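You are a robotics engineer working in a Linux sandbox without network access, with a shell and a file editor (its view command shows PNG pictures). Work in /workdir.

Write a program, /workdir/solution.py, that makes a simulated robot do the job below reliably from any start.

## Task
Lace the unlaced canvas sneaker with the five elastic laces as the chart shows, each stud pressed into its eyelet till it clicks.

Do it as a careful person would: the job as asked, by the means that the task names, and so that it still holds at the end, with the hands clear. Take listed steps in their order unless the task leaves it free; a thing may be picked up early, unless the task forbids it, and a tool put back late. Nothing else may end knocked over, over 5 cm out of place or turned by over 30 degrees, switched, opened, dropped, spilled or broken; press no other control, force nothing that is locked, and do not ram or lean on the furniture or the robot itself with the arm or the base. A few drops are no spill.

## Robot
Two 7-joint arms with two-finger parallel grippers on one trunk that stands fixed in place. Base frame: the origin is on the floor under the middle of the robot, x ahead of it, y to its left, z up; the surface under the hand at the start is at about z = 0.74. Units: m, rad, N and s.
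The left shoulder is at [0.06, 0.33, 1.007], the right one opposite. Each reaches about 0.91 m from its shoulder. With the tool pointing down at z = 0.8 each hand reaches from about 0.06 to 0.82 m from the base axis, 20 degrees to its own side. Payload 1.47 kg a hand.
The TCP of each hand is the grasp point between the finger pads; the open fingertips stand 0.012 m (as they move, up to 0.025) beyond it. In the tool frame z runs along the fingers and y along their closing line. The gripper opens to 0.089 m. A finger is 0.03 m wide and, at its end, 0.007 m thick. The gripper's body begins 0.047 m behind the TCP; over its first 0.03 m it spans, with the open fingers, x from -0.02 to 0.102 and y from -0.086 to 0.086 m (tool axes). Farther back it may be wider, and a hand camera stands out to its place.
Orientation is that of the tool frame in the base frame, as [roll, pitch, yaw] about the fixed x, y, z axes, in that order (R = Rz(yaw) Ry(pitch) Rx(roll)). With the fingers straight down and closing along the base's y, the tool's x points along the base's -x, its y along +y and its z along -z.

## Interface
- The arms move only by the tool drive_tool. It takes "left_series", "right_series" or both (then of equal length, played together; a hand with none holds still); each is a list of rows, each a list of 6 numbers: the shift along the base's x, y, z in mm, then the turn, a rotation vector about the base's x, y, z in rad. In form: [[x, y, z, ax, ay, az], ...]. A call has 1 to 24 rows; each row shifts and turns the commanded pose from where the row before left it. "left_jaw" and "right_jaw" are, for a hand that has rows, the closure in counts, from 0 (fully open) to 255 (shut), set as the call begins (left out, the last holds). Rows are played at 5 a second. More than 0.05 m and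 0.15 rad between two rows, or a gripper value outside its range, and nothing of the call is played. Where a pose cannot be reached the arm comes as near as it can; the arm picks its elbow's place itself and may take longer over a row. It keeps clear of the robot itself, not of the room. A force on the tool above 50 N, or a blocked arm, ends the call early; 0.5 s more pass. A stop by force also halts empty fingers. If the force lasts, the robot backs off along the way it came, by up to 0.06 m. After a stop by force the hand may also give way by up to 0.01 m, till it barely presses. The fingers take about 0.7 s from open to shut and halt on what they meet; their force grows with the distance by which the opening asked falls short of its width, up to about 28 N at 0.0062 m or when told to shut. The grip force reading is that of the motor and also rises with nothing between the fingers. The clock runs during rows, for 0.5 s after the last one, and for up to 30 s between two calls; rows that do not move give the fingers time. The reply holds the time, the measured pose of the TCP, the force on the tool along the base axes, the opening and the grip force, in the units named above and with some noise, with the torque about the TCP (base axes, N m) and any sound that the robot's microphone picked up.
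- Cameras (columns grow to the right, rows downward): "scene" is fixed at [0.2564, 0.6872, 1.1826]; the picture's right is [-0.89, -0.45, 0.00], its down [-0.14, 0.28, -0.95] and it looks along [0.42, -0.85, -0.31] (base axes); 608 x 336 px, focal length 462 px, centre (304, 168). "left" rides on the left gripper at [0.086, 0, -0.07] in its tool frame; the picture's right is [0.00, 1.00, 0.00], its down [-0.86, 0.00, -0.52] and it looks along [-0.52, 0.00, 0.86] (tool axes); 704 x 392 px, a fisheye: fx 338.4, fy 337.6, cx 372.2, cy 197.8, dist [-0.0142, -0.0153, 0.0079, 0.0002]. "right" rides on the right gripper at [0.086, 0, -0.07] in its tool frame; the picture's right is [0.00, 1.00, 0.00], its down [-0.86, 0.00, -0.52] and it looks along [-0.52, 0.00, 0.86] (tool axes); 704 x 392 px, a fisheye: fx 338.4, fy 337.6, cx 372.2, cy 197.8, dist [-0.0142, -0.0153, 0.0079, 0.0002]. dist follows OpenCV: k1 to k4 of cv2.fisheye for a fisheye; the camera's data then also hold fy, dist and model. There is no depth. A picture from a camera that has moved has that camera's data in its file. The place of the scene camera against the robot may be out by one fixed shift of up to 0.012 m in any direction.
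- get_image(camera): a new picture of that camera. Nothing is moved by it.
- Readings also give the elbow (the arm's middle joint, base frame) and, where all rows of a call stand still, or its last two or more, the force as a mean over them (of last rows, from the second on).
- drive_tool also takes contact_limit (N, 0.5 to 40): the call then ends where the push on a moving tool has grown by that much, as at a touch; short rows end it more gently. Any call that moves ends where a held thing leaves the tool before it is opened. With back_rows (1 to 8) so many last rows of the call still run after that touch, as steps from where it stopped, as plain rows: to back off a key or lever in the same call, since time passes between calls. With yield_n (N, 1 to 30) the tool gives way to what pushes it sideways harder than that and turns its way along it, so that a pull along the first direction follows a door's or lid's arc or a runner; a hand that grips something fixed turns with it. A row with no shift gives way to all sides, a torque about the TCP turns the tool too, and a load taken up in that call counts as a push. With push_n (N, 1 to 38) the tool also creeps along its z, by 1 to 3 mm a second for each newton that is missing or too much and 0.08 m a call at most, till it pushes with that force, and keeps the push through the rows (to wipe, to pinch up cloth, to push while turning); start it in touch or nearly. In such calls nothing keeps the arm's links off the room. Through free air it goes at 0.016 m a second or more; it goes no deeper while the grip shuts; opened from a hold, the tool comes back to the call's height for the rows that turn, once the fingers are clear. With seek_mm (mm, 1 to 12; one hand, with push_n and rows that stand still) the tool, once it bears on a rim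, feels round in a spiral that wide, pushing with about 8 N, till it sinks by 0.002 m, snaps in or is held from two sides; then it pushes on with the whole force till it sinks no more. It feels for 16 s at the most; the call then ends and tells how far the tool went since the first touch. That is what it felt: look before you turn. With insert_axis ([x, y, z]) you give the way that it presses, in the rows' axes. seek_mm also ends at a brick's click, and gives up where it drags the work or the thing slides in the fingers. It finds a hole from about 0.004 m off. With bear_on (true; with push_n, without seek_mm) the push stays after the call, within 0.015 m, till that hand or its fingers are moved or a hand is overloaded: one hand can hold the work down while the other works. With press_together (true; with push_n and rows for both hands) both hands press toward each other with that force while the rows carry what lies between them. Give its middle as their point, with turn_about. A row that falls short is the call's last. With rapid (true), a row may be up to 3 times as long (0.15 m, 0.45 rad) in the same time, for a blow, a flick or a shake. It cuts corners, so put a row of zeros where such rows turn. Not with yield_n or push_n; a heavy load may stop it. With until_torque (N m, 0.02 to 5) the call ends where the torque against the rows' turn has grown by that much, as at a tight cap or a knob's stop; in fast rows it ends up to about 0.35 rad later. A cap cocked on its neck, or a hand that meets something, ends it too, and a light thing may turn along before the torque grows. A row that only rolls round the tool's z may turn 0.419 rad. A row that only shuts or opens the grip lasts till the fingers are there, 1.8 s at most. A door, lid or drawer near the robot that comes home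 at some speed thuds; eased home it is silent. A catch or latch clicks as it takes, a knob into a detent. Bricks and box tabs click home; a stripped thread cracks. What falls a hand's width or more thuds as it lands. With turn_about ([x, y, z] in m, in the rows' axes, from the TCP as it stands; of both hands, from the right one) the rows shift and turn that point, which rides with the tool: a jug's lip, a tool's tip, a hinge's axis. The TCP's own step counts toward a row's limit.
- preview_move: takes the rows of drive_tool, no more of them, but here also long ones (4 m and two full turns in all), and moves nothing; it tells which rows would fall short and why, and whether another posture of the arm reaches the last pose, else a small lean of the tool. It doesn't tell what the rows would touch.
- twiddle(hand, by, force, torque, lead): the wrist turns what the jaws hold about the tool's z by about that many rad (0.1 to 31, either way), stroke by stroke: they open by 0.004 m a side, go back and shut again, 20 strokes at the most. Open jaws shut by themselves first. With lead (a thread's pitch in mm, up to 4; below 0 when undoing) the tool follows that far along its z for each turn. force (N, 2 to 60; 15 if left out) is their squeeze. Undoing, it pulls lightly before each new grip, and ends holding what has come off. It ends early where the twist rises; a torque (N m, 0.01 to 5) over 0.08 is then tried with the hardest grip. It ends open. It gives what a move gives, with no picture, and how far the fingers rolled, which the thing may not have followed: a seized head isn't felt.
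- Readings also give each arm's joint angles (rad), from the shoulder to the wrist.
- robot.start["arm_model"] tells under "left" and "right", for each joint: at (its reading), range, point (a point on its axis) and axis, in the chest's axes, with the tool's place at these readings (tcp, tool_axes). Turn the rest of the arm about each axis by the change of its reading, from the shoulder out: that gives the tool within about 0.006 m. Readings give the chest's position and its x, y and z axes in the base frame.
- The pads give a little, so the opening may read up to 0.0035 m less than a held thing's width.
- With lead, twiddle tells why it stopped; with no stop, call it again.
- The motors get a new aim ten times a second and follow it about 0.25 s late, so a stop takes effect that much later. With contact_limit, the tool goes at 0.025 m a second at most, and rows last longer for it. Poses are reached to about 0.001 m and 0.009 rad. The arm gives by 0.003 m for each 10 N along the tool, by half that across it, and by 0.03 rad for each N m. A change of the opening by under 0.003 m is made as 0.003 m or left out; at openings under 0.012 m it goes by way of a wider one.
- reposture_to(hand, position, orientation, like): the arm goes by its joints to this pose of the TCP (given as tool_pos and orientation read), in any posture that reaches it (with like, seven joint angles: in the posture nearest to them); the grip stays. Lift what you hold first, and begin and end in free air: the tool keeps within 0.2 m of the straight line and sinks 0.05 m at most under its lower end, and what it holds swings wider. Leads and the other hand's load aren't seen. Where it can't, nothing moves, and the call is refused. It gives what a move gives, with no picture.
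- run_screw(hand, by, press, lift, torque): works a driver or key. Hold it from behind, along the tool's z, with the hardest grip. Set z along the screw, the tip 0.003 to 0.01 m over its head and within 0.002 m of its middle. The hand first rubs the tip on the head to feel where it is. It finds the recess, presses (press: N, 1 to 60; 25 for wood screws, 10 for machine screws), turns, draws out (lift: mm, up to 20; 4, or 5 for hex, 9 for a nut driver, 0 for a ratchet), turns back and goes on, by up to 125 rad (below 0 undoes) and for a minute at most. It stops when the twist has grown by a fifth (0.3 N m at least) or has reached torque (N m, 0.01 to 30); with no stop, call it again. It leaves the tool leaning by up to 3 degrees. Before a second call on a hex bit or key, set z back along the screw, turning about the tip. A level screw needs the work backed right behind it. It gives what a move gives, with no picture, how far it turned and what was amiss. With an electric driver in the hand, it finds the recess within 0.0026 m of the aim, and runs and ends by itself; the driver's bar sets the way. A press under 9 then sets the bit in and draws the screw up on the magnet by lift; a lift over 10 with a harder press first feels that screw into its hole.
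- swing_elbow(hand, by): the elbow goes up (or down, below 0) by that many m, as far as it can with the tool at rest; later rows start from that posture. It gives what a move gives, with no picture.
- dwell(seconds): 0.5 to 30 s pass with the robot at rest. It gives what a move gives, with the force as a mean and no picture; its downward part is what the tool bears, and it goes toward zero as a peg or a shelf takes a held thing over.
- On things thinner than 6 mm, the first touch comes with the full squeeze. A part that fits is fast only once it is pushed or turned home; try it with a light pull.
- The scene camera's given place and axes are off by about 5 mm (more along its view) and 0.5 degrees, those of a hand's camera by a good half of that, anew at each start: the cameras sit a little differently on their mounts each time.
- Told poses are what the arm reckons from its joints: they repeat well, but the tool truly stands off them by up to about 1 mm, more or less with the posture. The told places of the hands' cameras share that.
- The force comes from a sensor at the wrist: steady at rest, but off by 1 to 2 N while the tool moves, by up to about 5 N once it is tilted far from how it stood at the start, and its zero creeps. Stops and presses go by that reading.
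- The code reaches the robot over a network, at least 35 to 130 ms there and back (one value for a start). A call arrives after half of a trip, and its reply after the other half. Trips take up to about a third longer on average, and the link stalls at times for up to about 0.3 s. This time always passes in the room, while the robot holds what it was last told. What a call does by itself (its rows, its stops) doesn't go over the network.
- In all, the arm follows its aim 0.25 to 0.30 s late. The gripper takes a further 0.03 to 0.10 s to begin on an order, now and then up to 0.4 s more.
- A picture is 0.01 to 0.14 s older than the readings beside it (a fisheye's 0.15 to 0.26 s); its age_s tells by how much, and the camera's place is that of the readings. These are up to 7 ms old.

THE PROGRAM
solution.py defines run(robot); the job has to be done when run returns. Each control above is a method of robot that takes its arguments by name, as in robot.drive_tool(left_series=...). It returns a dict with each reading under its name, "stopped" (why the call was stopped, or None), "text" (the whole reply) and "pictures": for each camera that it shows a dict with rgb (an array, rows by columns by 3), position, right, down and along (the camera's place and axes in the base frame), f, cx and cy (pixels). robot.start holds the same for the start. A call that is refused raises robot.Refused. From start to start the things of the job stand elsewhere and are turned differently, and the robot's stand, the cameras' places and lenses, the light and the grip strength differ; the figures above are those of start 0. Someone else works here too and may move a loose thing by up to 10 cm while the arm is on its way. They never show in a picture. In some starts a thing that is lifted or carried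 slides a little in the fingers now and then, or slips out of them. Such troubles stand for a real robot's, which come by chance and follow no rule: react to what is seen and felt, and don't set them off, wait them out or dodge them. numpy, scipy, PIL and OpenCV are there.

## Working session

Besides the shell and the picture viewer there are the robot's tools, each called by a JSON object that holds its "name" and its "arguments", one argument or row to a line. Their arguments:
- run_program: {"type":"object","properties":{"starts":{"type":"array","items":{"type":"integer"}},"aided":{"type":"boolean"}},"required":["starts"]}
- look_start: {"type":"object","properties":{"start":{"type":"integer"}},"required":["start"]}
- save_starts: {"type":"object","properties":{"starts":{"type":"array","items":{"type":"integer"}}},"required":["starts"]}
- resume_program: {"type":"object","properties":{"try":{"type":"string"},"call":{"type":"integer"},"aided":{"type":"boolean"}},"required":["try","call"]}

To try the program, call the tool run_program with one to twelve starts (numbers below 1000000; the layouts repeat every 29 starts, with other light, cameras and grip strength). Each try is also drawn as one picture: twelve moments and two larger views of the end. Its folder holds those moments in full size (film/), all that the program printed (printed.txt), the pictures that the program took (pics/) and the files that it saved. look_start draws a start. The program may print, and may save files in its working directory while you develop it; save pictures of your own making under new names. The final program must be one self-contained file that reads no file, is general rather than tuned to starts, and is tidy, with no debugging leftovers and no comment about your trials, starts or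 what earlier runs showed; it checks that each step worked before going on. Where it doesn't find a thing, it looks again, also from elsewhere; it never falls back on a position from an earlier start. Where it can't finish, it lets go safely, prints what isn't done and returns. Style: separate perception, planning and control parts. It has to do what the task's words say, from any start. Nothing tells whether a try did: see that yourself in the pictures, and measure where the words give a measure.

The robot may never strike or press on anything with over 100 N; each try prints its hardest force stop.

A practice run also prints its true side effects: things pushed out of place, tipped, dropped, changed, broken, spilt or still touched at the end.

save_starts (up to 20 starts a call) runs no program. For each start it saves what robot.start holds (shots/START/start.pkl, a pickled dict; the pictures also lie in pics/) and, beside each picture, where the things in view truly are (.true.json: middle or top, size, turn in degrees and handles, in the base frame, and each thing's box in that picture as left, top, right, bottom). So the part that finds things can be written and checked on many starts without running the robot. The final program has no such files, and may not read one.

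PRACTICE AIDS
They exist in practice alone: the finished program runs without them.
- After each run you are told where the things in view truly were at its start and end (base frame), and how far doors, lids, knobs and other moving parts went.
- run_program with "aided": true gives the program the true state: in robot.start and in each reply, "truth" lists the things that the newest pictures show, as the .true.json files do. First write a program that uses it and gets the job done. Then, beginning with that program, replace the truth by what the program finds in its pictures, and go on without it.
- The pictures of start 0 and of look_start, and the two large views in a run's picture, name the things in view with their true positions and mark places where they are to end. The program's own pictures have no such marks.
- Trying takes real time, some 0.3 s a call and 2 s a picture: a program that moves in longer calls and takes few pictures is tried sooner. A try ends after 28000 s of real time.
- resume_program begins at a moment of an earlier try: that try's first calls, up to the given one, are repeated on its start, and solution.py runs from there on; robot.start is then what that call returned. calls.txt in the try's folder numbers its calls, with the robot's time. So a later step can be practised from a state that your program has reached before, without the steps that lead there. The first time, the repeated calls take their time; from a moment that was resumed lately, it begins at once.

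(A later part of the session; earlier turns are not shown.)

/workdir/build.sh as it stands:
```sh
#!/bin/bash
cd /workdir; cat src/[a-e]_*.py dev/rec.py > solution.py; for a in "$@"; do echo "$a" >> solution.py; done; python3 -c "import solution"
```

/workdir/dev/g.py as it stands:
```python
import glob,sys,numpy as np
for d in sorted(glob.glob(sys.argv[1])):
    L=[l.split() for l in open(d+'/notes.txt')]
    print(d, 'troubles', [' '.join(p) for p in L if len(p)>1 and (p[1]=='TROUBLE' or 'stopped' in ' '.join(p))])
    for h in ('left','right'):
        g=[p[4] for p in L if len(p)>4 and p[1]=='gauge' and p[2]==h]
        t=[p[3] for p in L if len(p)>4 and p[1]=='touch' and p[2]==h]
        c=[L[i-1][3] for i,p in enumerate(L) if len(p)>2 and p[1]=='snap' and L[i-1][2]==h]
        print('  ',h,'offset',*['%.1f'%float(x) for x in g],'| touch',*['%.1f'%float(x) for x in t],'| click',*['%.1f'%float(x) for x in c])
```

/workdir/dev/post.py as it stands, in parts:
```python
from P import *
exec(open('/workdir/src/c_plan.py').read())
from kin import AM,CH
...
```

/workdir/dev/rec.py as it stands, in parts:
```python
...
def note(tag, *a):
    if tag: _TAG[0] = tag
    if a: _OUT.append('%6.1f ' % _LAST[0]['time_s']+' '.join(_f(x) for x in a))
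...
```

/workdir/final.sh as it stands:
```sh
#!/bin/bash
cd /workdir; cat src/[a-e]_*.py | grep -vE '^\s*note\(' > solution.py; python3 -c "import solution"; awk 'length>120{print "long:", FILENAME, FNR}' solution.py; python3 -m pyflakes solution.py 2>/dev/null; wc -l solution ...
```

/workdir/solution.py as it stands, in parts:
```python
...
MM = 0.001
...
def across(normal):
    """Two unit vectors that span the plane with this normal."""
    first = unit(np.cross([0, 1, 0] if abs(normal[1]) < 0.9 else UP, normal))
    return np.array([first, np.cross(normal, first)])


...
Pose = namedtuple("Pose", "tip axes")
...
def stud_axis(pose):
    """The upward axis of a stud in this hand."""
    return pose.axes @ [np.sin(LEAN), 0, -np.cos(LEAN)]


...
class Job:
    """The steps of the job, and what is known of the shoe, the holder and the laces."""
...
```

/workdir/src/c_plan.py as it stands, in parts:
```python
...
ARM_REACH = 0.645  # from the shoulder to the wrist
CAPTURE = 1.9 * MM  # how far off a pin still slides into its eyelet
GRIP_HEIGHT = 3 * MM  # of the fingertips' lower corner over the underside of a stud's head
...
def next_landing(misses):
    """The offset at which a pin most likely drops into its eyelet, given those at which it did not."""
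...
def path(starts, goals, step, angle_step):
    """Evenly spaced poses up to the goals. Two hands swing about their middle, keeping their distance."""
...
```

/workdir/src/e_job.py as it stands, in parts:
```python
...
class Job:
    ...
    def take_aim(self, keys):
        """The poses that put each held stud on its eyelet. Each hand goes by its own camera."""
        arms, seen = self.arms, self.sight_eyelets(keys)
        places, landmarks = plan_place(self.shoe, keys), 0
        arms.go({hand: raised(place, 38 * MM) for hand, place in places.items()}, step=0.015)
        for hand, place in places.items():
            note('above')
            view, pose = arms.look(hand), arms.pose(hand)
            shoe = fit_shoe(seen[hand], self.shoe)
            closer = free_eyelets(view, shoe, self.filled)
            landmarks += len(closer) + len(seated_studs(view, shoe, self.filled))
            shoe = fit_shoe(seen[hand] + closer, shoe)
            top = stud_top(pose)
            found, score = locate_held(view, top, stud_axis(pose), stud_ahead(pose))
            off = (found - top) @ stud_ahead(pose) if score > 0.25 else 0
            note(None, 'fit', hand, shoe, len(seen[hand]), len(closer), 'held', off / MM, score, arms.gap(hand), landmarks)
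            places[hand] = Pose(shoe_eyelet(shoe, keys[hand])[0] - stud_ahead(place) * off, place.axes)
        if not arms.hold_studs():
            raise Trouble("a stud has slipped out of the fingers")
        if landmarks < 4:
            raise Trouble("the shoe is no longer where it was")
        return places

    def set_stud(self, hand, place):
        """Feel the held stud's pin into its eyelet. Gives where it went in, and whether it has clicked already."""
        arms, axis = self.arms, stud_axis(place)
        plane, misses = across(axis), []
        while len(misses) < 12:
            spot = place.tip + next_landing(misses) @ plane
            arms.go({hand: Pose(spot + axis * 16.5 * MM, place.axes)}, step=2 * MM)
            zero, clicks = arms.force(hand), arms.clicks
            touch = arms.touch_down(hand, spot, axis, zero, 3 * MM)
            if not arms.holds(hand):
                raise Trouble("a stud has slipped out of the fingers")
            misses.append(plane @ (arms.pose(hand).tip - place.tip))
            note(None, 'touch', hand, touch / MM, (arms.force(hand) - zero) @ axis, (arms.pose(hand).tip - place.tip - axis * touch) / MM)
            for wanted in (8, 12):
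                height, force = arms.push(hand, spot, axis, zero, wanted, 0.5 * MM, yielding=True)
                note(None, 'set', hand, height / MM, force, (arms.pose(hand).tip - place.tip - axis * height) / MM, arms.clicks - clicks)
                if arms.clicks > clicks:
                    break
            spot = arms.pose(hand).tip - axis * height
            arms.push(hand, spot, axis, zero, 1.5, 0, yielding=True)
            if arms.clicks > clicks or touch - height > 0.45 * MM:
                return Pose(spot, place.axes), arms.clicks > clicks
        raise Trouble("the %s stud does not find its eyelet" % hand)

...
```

View /workdir/dev/h3.png

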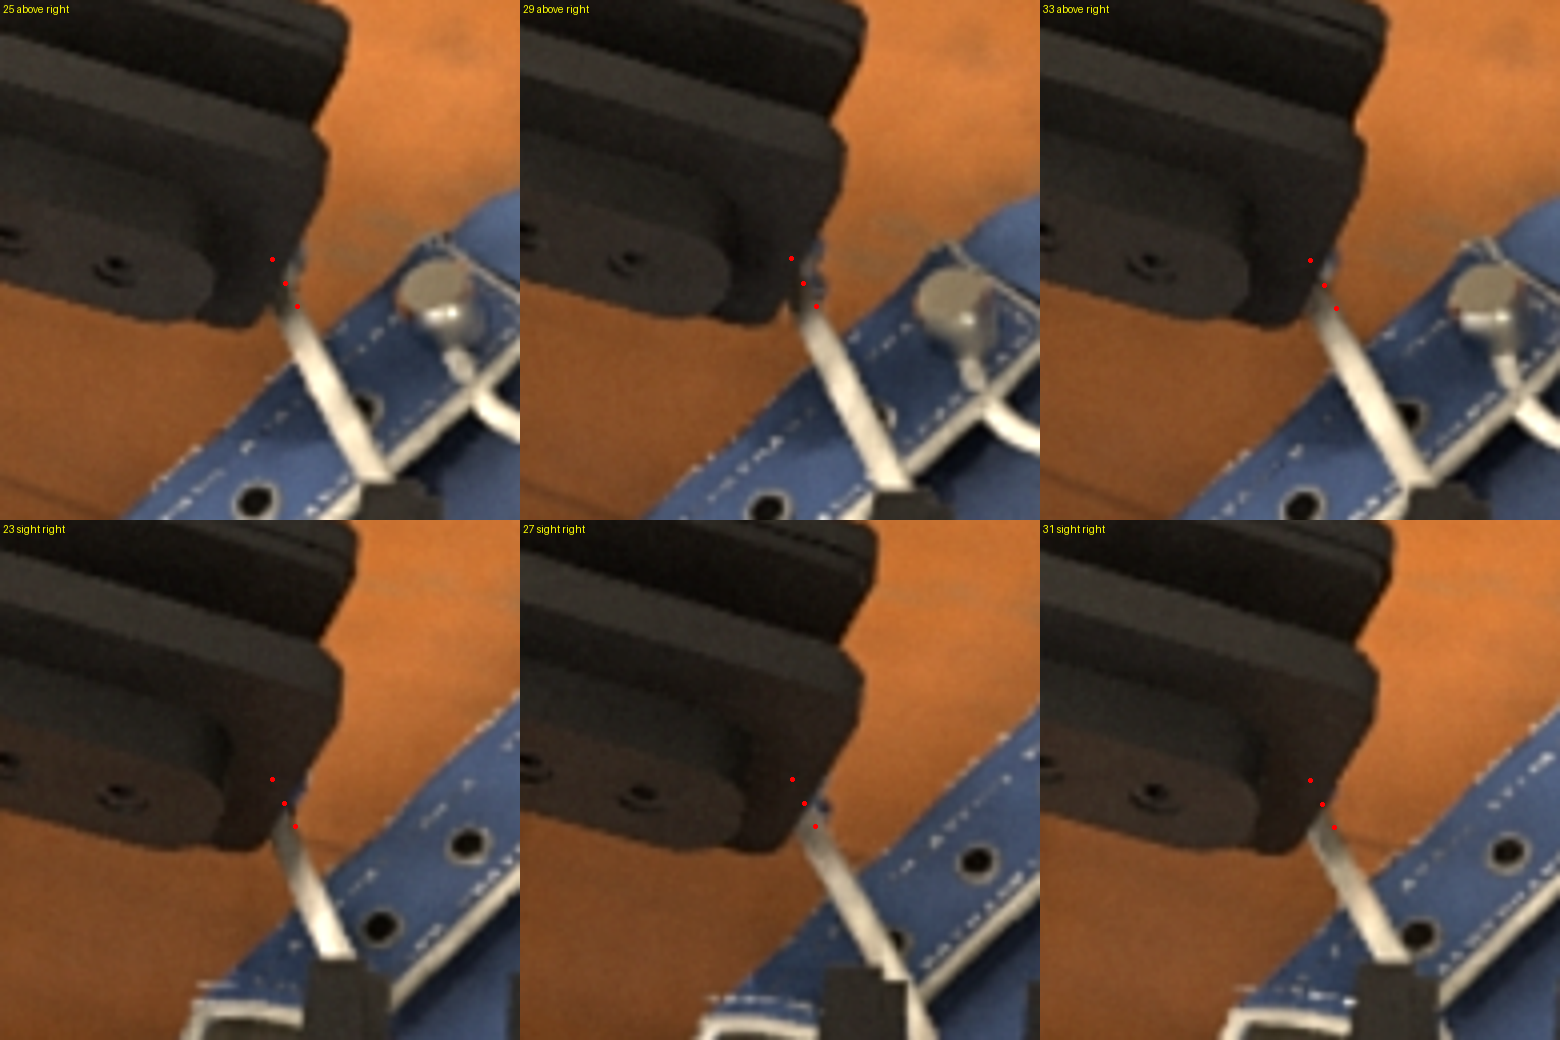

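```bash
cd /workdir; cat > dev/h4.py <<'EOF'
import glob,numpy as np,os
S=[];M=[];N=[]
for d in sorted(glob.glob('runs/02[3-9]*')+glob.glob('runs/0[34]*')):
    if not os.path.exists(d+'/notes.txt'): continue
    L=[l.replace('[',' ').replace(']',' ').split() for l in open(d+'/notes.txt')]
    seq=[];cur=None
    def flush():
        global seq
        if seq and len(seq[-1])>1 and (seq[-1][0][0]-seq[-1][-1][0]>0.45):
            fin=seq[-1][-1][1]; N.append(len(seq))
            S.append((np.linalg.norm(seq[-1][0][1]-fin),seq[-1][0][0],seq[-1][0][0]-seq[-1][-1][0],seq[-1][-1][0]))
            for s in seq[:-1]: M.append((np.linalg.norm(s[0][1]-fin),s[0][0],s[0][0]-s[-1][0],np.linalg.norm(s[-1][1]-s[0][1]),d[5:],*(s[0][1]-fin).round(1)))
        seq=[]
    for p in L:
        if len(p)<3: continue
        if p[1]=='touch' and len(p)>=8:
            if p[2]!=cur: flush()
            cur=p[2]; seq.append([(float(p[3]),np.array(p[5:7],float))])
        elif p[1]=='set' and len(p)>=8 and seq: seq[-1].append((float(p[3]),np.array(p[5:7],float)))
        elif p[1] in('TROUBLE','pic'): flush(); cur=None
S=np.array(S); print(len(S),'landings needed',np.bincount(N))
print('slide',np.percentile(S[:,0],[25,50,75,90,98,100]).round(2))
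print('touch',np.percentile(S[:,1],[0,2,25,50,75,98,100]).round(2))
print('sink',np.percentile(S[:,2],[0,2,10,25,50,75,98,100]).round(2))
print('end',np.percentile(S[:,3],[0,2,10,25,50,75,98,100]).round(2))
for m in sorted(M)[:40]: print(*['%.2f'%x if not isinstance(x,str) else x for x in m])
EOF
python3 dev/h4.py
```

```text
558 landings needed [  0 548   6   2   1   0   1]
slide [0.4  0.65 0.9  1.15 1.41 1.67]
touch [ 8.63  9.11 10.16 10.78 11.17 11.96 13.53]
sink [0.58 1.31 1.61 1.91 2.23 2.6  5.94 6.76]
end [ 2.68  4.06  6.24  7.76  8.5   9.04 10.14 11.08]
1.65 11.64 0.09 0.06 025_start129 -0.60 -1.50
1.68 11.19 0.04 0.16 041_start330 -0.60 1.60
2.07 11.92 -0.10 0.02 024_start118 1.20 1.70
2.13 10.61 0.10 0.04 031_start650001 -2.00 -0.70
2.15 12.27 0.00 0.12 024_start118 -1.10 1.80
2.17 12.40 0.02 0.16 024_start118 -0.20 2.20
2.26 10.40 0.03 0.05 031_start650001 -2.10 -0.90
2.38 12.55 0.04 0.26 041_start272 1.00 -2.20
2.41 10.35 -0.16 0.30 031_start650001 -1.30 2.00
2.56 11.45 -0.03 0.22 025_start129 -1.00 -2.30
2.65 10.90 0.04 0.07 041_start330 1.50 2.20
2.68 12.01 0.05 0.24 024_start118 1.30 2.40
2.74 11.40 -0.02 0.19 041_start330 -0.20 2.70
2.88 12.50 0.02 0.14 041_start272 -1.60 -2.40
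2.95 12.43 -0.01 0.16 041_start272 1.30 -2.70
4.37 10.98 -0.01 0.13 041_start330 -0.70 4.30
4.39 11.16 0.06 0.30 041_start330 -3.70 2.40
6.65 10.22 -0.01 0.18 041_start330 2.00 6.40
```

```bash
cd /workdir; cp -r src dev/src_v41; python3 - <<'EOF'
import re
p='src/c_plan.py'; s=open(p).read()
s=s.replace("CAPTURE = 1.9 * MM","CAPTURE = 1.5 * MM"); open(p,'w').write(s)
p='src/e_job.py'; s=open(p).read()
s=s.replace("if score > 0.25 else 0\n            note(None, 'fit'","if score > 0.55 else 0\n            note(None, 'fit'")
s=s.replace("while len(misses) < 12:","while len(misses) < 18:")
open(p,'w').write(s)
EOF
diff -r src dev/src_v41; ./build.sh; python3 - <<'EOF'
import sys; sys.path.insert(0,'/workdir')
from solution import *
m=[]
for i in range(18): m.append(next_landing(m))
print((np.array(m)/MM).round(1).tolist())
g=np.array(list(itertools.product(np.arange(-6,6.01,.1)*MM,repeat=2))); r=np.linalg.norm(g,axis=1)
for n in (7,12,18):
    d=np.linalg.norm(g[:,None]-np.array(m[:n]),axis=2).min(1)
    print(n,[(R,round(float((d[r<R*MM]<1.55*MM).mean()),2)) for R in (2,3,4,5)])
EOF
```

```text
diff -r src/c_plan.py dev/src_v41/c_plan.py
7c7
< CAPTURE = 1.5 * MM  # how far off a pin still slides into its eyelet
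---
> CAPTURE = 1.9 * MM  # how far off a pin still slides into its eyelet
diff -r src/e_job.py dev/src_v41/e_job.py
162c162
<             off = (found - top) @ stud_ahead(pose) if score > 0.55 else 0
---
>             off = (found - top) @ stud_ahead(pose) if score > 0.25 else 0
175c175
<         while len(misses) < 18:
---
>         while len(misses) < 12:
[[0.0, 0.0], [-1.0, -1.0], [1.0, 1.0], [-1.5, 1.5], [1.5, -1.5], [-1.0, -3.5], [1.0, 3.5], [3.5, 1.0], [-3.5, -1.0], [-1.5, 4.0], [1.5, -4.0], [-4.0, 1.5], [4.0, -1.5], [-3.5, -3.5], [3.5, 3.5], [-4.0, 4.0], [4.0, -4.0], [-5.0, -1.0]]
7 [(2, 1.0), (3, 0.92), (4, 0.69), (5, 0.51)]
12 [(2, 1.0), (3, 0.98), (4, 0.93), (5, 0.85)]
18 [(2, 1.0), (3, 0.98), (4, 0.97), (5, 0.98)]
```

{"name": "run_program", "arguments": {
  "starts": [330,272,114,126]
}}

```text
start 330: the program ran to its end; ended at 508 s after 365 calls; force stops 0; side effects: none; picture: runs/042_start330/film.png
truly, at the start (base frame, m): elastic lace middle [0.656, 0.125, 0.758]; lace stud middle [0.652, 0.152, 0.757], turned -102.0 degrees; lace stud middle [0.641, 0.102, 0.757], turned -102.0 degrees; elastic lace middle [0.689, 0.118, 0.758]; lace stud middle [0.685, 0.145, 0.757], turned -102.0 degrees; lace stud middle [0.674, 0.094, 0.757], turned -102.0 degrees; elastic lace middle [0.722, 0.11, 0.758]; lace stud middle [0.718, 0.138, 0.757], turned -102.0 degrees; lace stud middle [0.707, 0.087, 0.757], turned -102.0 degrees; elastic lace middle [0.755, 0.103, 0.758]; lace stud middle [0.751, 0.131, 0.757], turned -102.0 degrees; lace stud middle [0.74, 0.08, 0.757], turned -102.0 degrees; elastic lace middle [0.789, 0.096, 0.758]; lace stud middle [0.785, 0.124, 0.757], turned -102.0 degrees; lace stud middle [0.774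, 0.073, 0.757], turned -102.0 degrees; laced canvas sneaker middle [0.74, -0.312, 0.781], turned -94.0 degrees
truly, at the end (base frame, m): elastic lace middle [0.743, -0.131, 0.798]; lace stud middle [0.753, -0.106, 0.8], turned -64.0 degrees; lace stud middle [0.731, -0.152, 0.8], turned -104.0 degrees; elastic lace middle [0.716, -0.118, 0.799]; lace stud middle [0.736, -0.098, 0.803], turned -73.0 degrees; lace stud middle [0.696, -0.135, 0.806], turned -104.0 degrees; elastic lace middle [0.717, -0.118, 0.802]; lace stud middle [0.718, -0.09, 0.806], turned -83.0 degrees; lace stud middle [0.713, -0.144, 0.804], turned -94.0 degrees; elastic lace middle [0.681, -0.102, 0.804]; lace stud middle [0.701, -0.081, 0.809], turned -83.0 degrees; lace stud middle [0.661, -0.119, 0.812], turned -104.0 degrees; elastic lace middle [0.687, -0.101, 0.806]; lace stud middle [0.683, -0.073, 0.812], turned -117.0 degrees; lace stud middle [0.678, -0.127, 0.809], turned -145.0 degrees; unlaced canvas sneaker middle [0.688, -0.102, 0.781], turned -116.0 degrees
All five laces are in, and each stud has clicked.

start 272: the program ran to its end; ended at 539 s after 379 calls; force stops 0; side effects: none; picture: runs/042_start272/film.png
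truly, at the start (base frame, m): elastic lace middle [0.656, 0.125, 0.758]; lace stud middle [0.652, 0.152, 0.757], turned -102.0 degrees; lace stud middle [0.641, 0.102, 0.757], turned -102.0 degrees; elastic lace middle [0.689, 0.118, 0.758]; lace stud middle [0.685, 0.145, 0.757], turned -102.0 degrees; lace stud middle [0.674, 0.094, 0.757], turned -102.0 degrees; elastic lace middle [0.722, 0.11, 0.758]; lace stud middle [0.74, 0.08, 0.757], turned -102.0 degrees; lace stud middle [0.774, 0.073, 0.757], turned -102.0 degrees; unlaced canvas sneaker middle [0.689, -0.102, 0.781], turned -116.0 degrees
truly, at the end (base frame, m): elastic lace middle [0.742, -0.13, 0.798]; lace stud middle [0.753, -0.107, 0.799], turned -64.0 degrees; lace stud middle [0.73, -0.152, 0.8], turned -105.0 degrees; elastic lace middle [0.716, -0.118, 0.799]; lace stud middle [0.735, -0.098, 0.803], turned -73.0 degrees; lace stud middle [0.696, -0.136, 0.806], turned -93.0 degrees; elastic lace middle [0.721, -0.118, 0.8]; lace stud middle [0.718, -0.09, 0.806], turned -83.0 degrees; lace stud middle [0.713, -0.144, 0.803], turned -93.0 degrees; elastic lace middle [0.681, -0.101, 0.805]; lace stud middle [0.701, -0.081, 0.809], turned -83.0 degrees; lace stud middle [0.661, -0.119, 0.812], turned -104.0 degrees; elastic lace middle [0.686, -0.101, 0.806]; lace stud middle [0.683, -0.073, 0.812], turned -133.0 degrees; lace stud middle [0.678, -0.127, 0.809], turned -153.0 degrees; unlaced canvas sneaker middle [0.688, -0.102, 0.781], turned -116.0 degrees
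All five laces are in, and each stud has clicked.

start 114: the program ran to its end; ended at 513 s after 378 calls; force stops 0; side effects: none; picture: runs/042_start114/film.png
truly, at the start (base frame, m): elastic lace middle [0.657, -0.006, 0.758]; lace stud middle [0.636, 0.012, 0.757], turned -61.0 degrees; lace stud middle [0.661, -0.033, 0.757], turned -61.0 degrees; elastic lace middle [0.687, 0.011, 0.758]; lace stud middle [0.666, 0.029, 0.757], turned -61.0 degrees; lace stud middle [0.691, -0.017, 0.757], turned -61.0 degrees; elastic lace middle [0.717, 0.027, 0.758]; lace stud middle [0.696, 0.045, 0.757], turned -61.0 degrees; lace stud middle [0.721, 0.0, 0.757], turned -61.0 degrees; elastic lace middle [0.747, 0.044, 0.758]; lace stud middle [0.725, 0.062, 0.757], turned -61.0 degrees; lace stud middle [0.751, 0.016, 0.757], turned -61.0 degrees; elastic lace middle [0.776, 0.06, 0.758]; lace stud middle [0.755, 0.078, 0.757], turned -61.0 degrees; lace stud middle [0.78, 0.033, 0.757], turned -61.0 degrees
truly, at the end (base frame, m): elastic lace middle [0.745, -0.142, 0.798]; lace stud middle [0.739, -0.116, 0.799], turned -28.0 degrees; lace stud middle [0.747, -0.166, 0.8], turned -27.0 degrees; elastic lace middle [0.715, -0.146, 0.799]; lace stud middle [0.72, -0.118, 0.803], turned -28.0 degrees; lace stud middle [0.708, -0.172, 0.806], turned -27.0 degrees; elastic lace middle [0.72, -0.143, 0.8]; lace stud middle [0.701, -0.121, 0.806], turned -38.0 degrees; lace stud middle [0.727, -0.169, 0.803], turned -38.0 degrees; elastic lace middle [0.677, -0.152, 0.805]; lace stud middle [0.682, -0.124, 0.809], turned -37.0 degrees; lace stud middle [0.67, -0.177, 0.812], turned -48.0 degrees; elastic lace middle [0.681, -0.148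, 0.806]; lace stud middle [0.663, -0.127, 0.812], turned -47.0 degrees; lace stud middle [0.689, -0.174, 0.809], turned -57.0 degrees; unlaced canvas sneaker middle [0.683, -0.148, 0.781], turned -82.0 degrees
All five laces are in, and each stud has clicked.

start 126: the program ran to its end; ended at 522 s after 377 calls; force stops 0; side effects: none; picture: runs/042_start126/film.png
truly, at the start (base frame, m): elastic lace middle [0.507, 0.06, 0.758]; lace stud middle [0.493, 0.083, 0.757], turned -78.0 degrees; lace stud middle [0.503, 0.032, 0.757], turned -78.0 degrees; elastic lace middle [0.541, 0.067, 0.758]; lace stud middle [0.526, 0.09, 0.757], turned -78.0 degrees; lace stud middle [0.537, 0.039, 0.757], turned -78.0 degrees; elastic lace middle [0.574, 0.074, 0.758]; lace stud middle [0.559, 0.097, 0.757], turned -78.0 degrees; lace stud middle [0.57, 0.046, 0.757], turned -78.0 degrees; elastic lace middle [0.607, 0.081, 0.758]; lace stud middle [0.592, 0.104, 0.757], turned -78.0 degrees; lace stud middle [0.603, 0.053, 0.757], turned -78.0 degrees; elastic lace middle [0.641, 0.088, 0.758]; lace stud middle [0.626, 0.111, 0.757], turned -78.0 degrees; lace stud middle [0.636, 0.06, 0.757], turned -78.0 degrees; lace holder middle [0.571, 0.073, 0.748], turned -78.0 degrees
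truly, at the end (base frame, m): elastic lace middle [0.759, -0.133, 0.798]; lace stud middle [0.751, -0.107, 0.8], turned -30.0 degrees; lace stud middle [0.764, -0.157, 0.8], turned -59.0 degrees; elastic lace middle [0.731, -0.14, 0.798]; lace stud middle [0.733, -0.112, 0.803], turned -41.0 degrees; lace stud middle [0.727, -0.167, 0.806], turned -60.0 degrees; elastic lace middle [0.728, -0.139, 0.8]; lace stud middle [0.714, -0.117, 0.806], turned -40.0 degrees; lace stud middle [0.745, -0.162, 0.803], turned -59.0 degrees; elastic lace middle [0.693, -0.15, 0.805]; lace stud middle [0.695, -0.122, 0.809], turned -40.0 degrees; lace stud middle [0.689, -0.176, 0.813], turned -60.0 degrees; elastic lace middle [0.697, -0.146, 0.806]; lace stud middle [0.676, -0.127, 0.813], turned -39.0 degrees; lace stud middle [0.708, -0.171, 0.809], turned -59.0 degrees; lace holder middle [0.571, 0.073, 0.748], turned -78.0 degrees
All five laces are in, and each stud has clicked.
```

```bash
cd /workdir; python3 dev/g.py 'runs/042*' | cut -c1-200; cat > dev/inject.py <<'EOF'
_aim = Job.take_aim; _rng = np.random.default_rng(5)
def _take_aim(self, keys):
    places = _aim(self, keys)
    for hand, place in places.items():
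        a, r = _rng.uniform(0, 2*np.pi), _rng.uniform(1.8, 3.8)*MM
        e = r*np.array([np.cos(a), np.sin(a)]) @ across(stud_axis(place))
        note(None, 'inject', hand, e/MM); places[hand] = Pose(place.tip+e, place.axes)
    return places
Job.take_aim = _take_aim
EOF
./build.sh; cat dev/inject.py >> solution.py; python3 -c "import solution"
```

```text
runs/042_start114 troubles []
   left offset 0.7 0.5 0.7 0.5 0.6 | touch 10.6 10.4 11.1 10.9 10.7 | click 10.9 11.1 10.8 10.7 10.8
   right offset 0.3 0.5 0.5 0.5 0.4 | touch 10.6 11.0 9.8 10.8 10.8 | click 11.1 11.0 10.7 10.9 11.0
runs/042_start126 troubles []
   left offset -0.6 -0.7 -0.8 -0.6 -0.9 | touch 11.7 12.6 11.4 11.8 10.8 | click 11.6 11.2 12.0 11.5 12.0
   right offset 0.0 0.0 0.3 -0.1 -0.0 | touch 11.7 10.0 10.7 10.0 11.3 | click 11.1 11.8 11.3 11.9 10.8
runs/042_start272 troubles []
   left offset 0.8 0.3 0.5 0.5 0.8 | touch 11.8 10.0 10.4 8.8 10.6 | click 11.2 11.2 10.6 10.7 10.7
   right offset 0.5 0.4 0.4 0.1 0.3 | touch 11.6 11.8 10.0 9.8 11.1 | click 11.6 10.9 11.0 10.7 11.1
runs/042_start330 troubles []
   left offset 0.6 0.5 0.3 0.1 0.6 | touch 11.3 11.1 10.2 9.5 10.4 | click 11.1 10.7 10.8 10.9
   right offset 1.0 1.3 1.1 1.0 0.4 | touch 11.1 11.3 10.6 10.9 11.1 | click 11.8 11.0 12.1 10.6 10.5
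```

{"name": "run_program", "arguments": {
  "starts": [330,126,213,287],
  "aided": true
}}

```text
start 330: the program ran to its end; ended at 909 s after 632 calls; force stops 0; side effects: none; picture: runs/043_start330/film.png
truly, at the start (base frame, m): elastic lace middle [0.656, 0.125, 0.758]; lace stud middle [0.652, 0.152, 0.757], turned -102.0 degrees; lace stud middle [0.641, 0.102, 0.757], turned -102.0 degrees; elastic lace middle [0.689, 0.118, 0.758]; lace stud middle [0.685, 0.145, 0.757], turned -102.0 degrees; lace stud middle [0.674, 0.094, 0.757], turned -102.0 degrees; elastic lace middle [0.722, 0.11, 0.758]; lace stud middle [0.718, 0.138, 0.757], turned -102.0 degrees; lace stud middle [0.707, 0.087, 0.757], turned -102.0 degrees; elastic lace middle [0.755, 0.103, 0.758]; lace stud middle [0.751, 0.131, 0.757], turned -102.0 degrees; lace stud middle [0.74, 0.08, 0.757], turned -102.0 degrees; elastic lace middle [0.789, 0.096, 0.758]; lace stud middle [0.785, 0.124, 0.757], turned -102.0 degrees; lace stud middle [0.774, 0.073, 0.757], turned -102.0 degrees; laced canvas sneaker middle [0.74, -0.312, 0.781], turned -94.0 degrees
truly, at the end (base frame, m): elastic lace middle [0.746, -0.132, 0.794]; lace stud middle [0.751, -0.106, 0.799], turned -68.0 degrees; lace stud middle [0.728, -0.152, 0.8], turned -104.0 degrees; elastic lace middle [0.715, -0.118, 0.799]; lace stud middle [0.733, -0.098, 0.803], turned -74.0 degrees; lace stud middle [0.694, -0.135, 0.806], turned -94.0 degrees; elastic lace middle [0.72, -0.117, 0.8]; lace stud middle [0.716, -0.089, 0.806], turned -83.0 degrees; lace stud middle [0.711, -0.144, 0.803], turned -91.0 degrees; elastic lace middle [0.68, -0.1, 0.804]; lace stud middle [0.699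, -0.081, 0.809], turned -83.0 degrees; lace stud middle [0.659, -0.118, 0.812], turned -114.0 degrees; elastic lace middle [0.677, -0.098, 0.806]; lace stud middle [0.681, -0.073, 0.812], turned -118.0 degrees; lace stud middle [0.676, -0.127, 0.809], turned -152.0 degrees; unlaced canvas sneaker middle [0.686, -0.102, 0.781], turned -116.0 degrees
All five laces are in, and each stud has clicked.

start 126: the program ran to its end; ended at 747 s after 521 calls; force stops 0; side effects: none; picture: runs/043_start126/film.png
truly, at the start (base frame, m): elastic lace middle [0.507, 0.06, 0.758]; lace stud middle [0.493, 0.083, 0.757], turned -78.0 degrees; lace stud middle [0.503, 0.032, 0.757], turned -78.0 degrees; elastic lace middle [0.541, 0.067, 0.758]; lace stud middle [0.526, 0.09, 0.757], turned -78.0 degrees; lace stud middle [0.537, 0.039, 0.757], turned -78.0 degrees; elastic lace middle [0.574, 0.074, 0.758]; lace stud middle [0.559, 0.097, 0.757], turned -78.0 degrees; lace stud middle [0.57, 0.046, 0.757], turned -78.0 degrees; elastic lace middle [0.607, 0.081, 0.758]; lace stud middle [0.592, 0.104, 0.757], turned -78.0 degrees; lace stud middle [0.603, 0.053, 0.757], turned -78.0 degrees; elastic lace middle [0.641, 0.088, 0.758]; lace stud middle [0.626, 0.111, 0.757], turned -78.0 degrees; lace stud middle [0.636, 0.06, 0.757], turned -78.0 degrees; lace holder middle [0.571, 0.073, 0.748], turned -78.0 degrees
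truly, at the end (base frame, m): elastic lace middle [0.76, -0.134, 0.798]; lace stud middle [0.752, -0.109, 0.8], turned -32.0 degrees; lace stud middle [0.764, -0.159, 0.8], turned -60.0 degrees; elastic lace middle [0.731, -0.141, 0.799]; lace stud middle [0.733, -0.114, 0.803], turned -44.0 degrees; lace stud middle [0.727, -0.168, 0.806], turned -60.0 degrees; elastic lace middle [0.735, -0.137, 0.8]; lace stud middle [0.714, -0.119, 0.806], turned -43.0 degrees; lace stud middle [0.745, -0.163, 0.803], turned -57.0 degrees; elastic lace middle [0.692, -0.151, 0.805]; lace stud middle [0.695, -0.123, 0.809], turned -41.0 degrees; lace stud middle [0.689, -0.178, 0.813], turned -60.0 degrees; elastic lace middle [0.689, -0.151, 0.806]; lace stud middle [0.676, -0.128, 0.813], turned -40.0 degrees; lace stud middle [0.708, -0.173, 0.809], turned -60.0 degrees; lace holder middle [0.571, 0.073, 0.748], turned -78.0 degrees
All five laces are in, and each stud has clicked.

start 213: the program ran to its end; ended at 809 s after 551 calls; force stops 0; side effects: none; picture: runs/043_start213/film.png
truly, at the start (base frame, m): elastic lace middle [0.507, 0.06, 0.758]; lace stud middle [0.493, 0.083, 0.757], turned -78.0 degrees; lace stud middle [0.503, 0.032, 0.757], turned -78.0 degrees; elastic lace middle [0.541, 0.067, 0.758]; lace stud middle [0.526, 0.09, 0.757], turned -78.0 degrees; lace stud middle [0.537, 0.039, 0.757], turned -78.0 degrees; elastic lace middle [0.574, 0.074, 0.758]; lace stud middle [0.559, 0.097, 0.757], turned -78.0 degrees; lace stud middle [0.57, 0.046, 0.757], turned -78.0 degrees; elastic lace middle [0.607, 0.081, 0.758]; lace stud middle [0.592, 0.104, 0.757], turned -78.0 degrees; lace stud middle [0.603, 0.053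, 0.757], turned -78.0 degrees; elastic lace middle [0.641, 0.088, 0.758]; lace stud middle [0.626, 0.111, 0.757], turned -78.0 degrees; lace stud middle [0.636, 0.06, 0.757], turned -78.0 degrees; lace holder middle [0.571, 0.073, 0.748], turned -78.0 degrees
truly, at the end (base frame, m): elastic lace middle [0.749, -0.135, 0.797]; lace stud middle [0.751, -0.109, 0.8], turned -31.0 degrees; lace stud middle [0.763, -0.158, 0.799], turned -59.0 degrees; elastic lace middle [0.731, -0.141, 0.799]; lace stud middle [0.732, -0.113, 0.803], turned -43.0 degrees; lace stud middle [0.726, -0.168, 0.807], turned -59.0 degrees; elastic lace middle [0.735, -0.137, 0.8]; lace stud middle [0.714, -0.118, 0.806], turned -43.0 degrees; lace stud middle [0.745, -0.163, 0.804], turned -59.0 degrees; elastic lace middle [0.693, -0.151, 0.805]; lace stud middle [0.695, -0.122, 0.81], turned -44.0 degrees; lace stud middle [0.689, -0.177, 0.813], turned -59.0 degrees; elastic lace middle [0.692, -0.149, 0.808]; lace stud middle [0.676, -0.127, 0.812], turned -40.0 degrees; lace stud middle [0.707, -0.172, 0.809], turned -59.0 degrees; lace holder middle [0.571, 0.073, 0.748], turned -78.0 degrees
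All five laces are in, and each stud has clicked.

start 287: the program ran to its end; ended at 745 s after 501 calls; force stops 0; side effects: none; picture: runs/043_start287/film.png
truly, at the start (base frame, m): elastic lace middle [0.658, 0.126, 0.758]; lace stud middle [0.657, 0.154, 0.757], turned -109.0 degrees; lace stud middle [0.64, 0.105, 0.757], turned -109.0 degrees; elastic lace middle [0.69, 0.115, 0.758]; lace stud middle [0.69, 0.143, 0.757], turned -109.0 degrees; lace stud middle [0.672, 0.094, 0.757], turned -109.0 degrees; elastic lace middle [0.722, 0.104, 0.758]; lace stud middle [0.722, 0.131, 0.757], turned -109.0 degrees; lace stud middle [0.704, 0.082, 0.757], turned -109.0 degrees; elastic lace middle [0.754, 0.092, 0.758]; lace stud middle [0.754, 0.12, 0.757], turned -109.0 degrees; lace stud middle [0.736, 0.071, 0.757], turned -109.0 degrees; elastic lace middle [0.786, 0.081, 0.758]; lace stud middle [0.769, 0.06, 0.757], turned -109.0 degrees; unlaced canvas sneaker middle [0.632, -0.109, 0.781], turned -110.0 degrees; lace holder middle [0.719, 0.105, 0.748], turned -109.0 degrees
truly, at the end (base frame, m): elastic lace middle [0.687, -0.132, 0.798]; lace stud middle [0.694, -0.107, 0.799], turned -111.0 degrees; lace stud middle [0.677, -0.155, 0.8], turned -164.0 degrees; elastic lace middle [0.659, -0.123, 0.799]; lace stud middle [0.676, -0.1, 0.803], turned -122.0 degrees; lace stud middle [0.64, -0.142, 0.806], turned -142.0 degrees; elastic lace middle [0.664, -0.122, 0.8]; lace stud middle [0.658, -0.094, 0.806], turned -123.0 degrees; lace stud middle [0.659, -0.148, 0.803], turned -144.0 degrees; elastic lace middle [0.623, -0.109, 0.804]; lace stud middle [0.639, -0.087, 0.809], turned -123.0 degrees; lace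 stud middle [0.604, -0.129, 0.812], turned -154.0 degrees; elastic lace middle [0.621, -0.107, 0.806]; lace stud middle [0.621, -0.08, 0.812], turned -122.0 degrees; lace stud middle [0.622, -0.135, 0.809], turned -143.0 degrees; unlaced canvas sneaker middle [0.629, -0.109, 0.781], turned -110.0 degrees
All five laces are in, and each stud has clicked.
```

```bash
cd /workdir; for d in runs/043*; do echo $d; grep -c TROUBLE $d/notes.txt; awk '$2=="touch"{if($3!=h||n==0){if(n)printf "%d ",n; n=0; h=$3} n++} $2=="pic"{if(n)printf "%d ",n; n=0} END{print ""}' $d/notes.txt; done; ./final.sh; grep -nE "note\(|_rng|pickle|open\(|truth" solution.py; cp solution.py dev/solution_v44.py; rm -rf dev/src_v44; cp -r src dev/src_v44; md5sum solution.py
```

```text
runs/043_start126
0
2 2 4 1 8 1 6 7 1 1 
runs/043_start213
0
6 4 5 2 4 1 6 6 2 1 
runs/043_start287
0
5 1 4 1 7 1 4 2 4 1 
runs/043_start330
0
9 2 4 1 9 1 2 7 4 1 
908 solution.py
cd719886925a93b26191ba33c82cd1d8  solution.py
```

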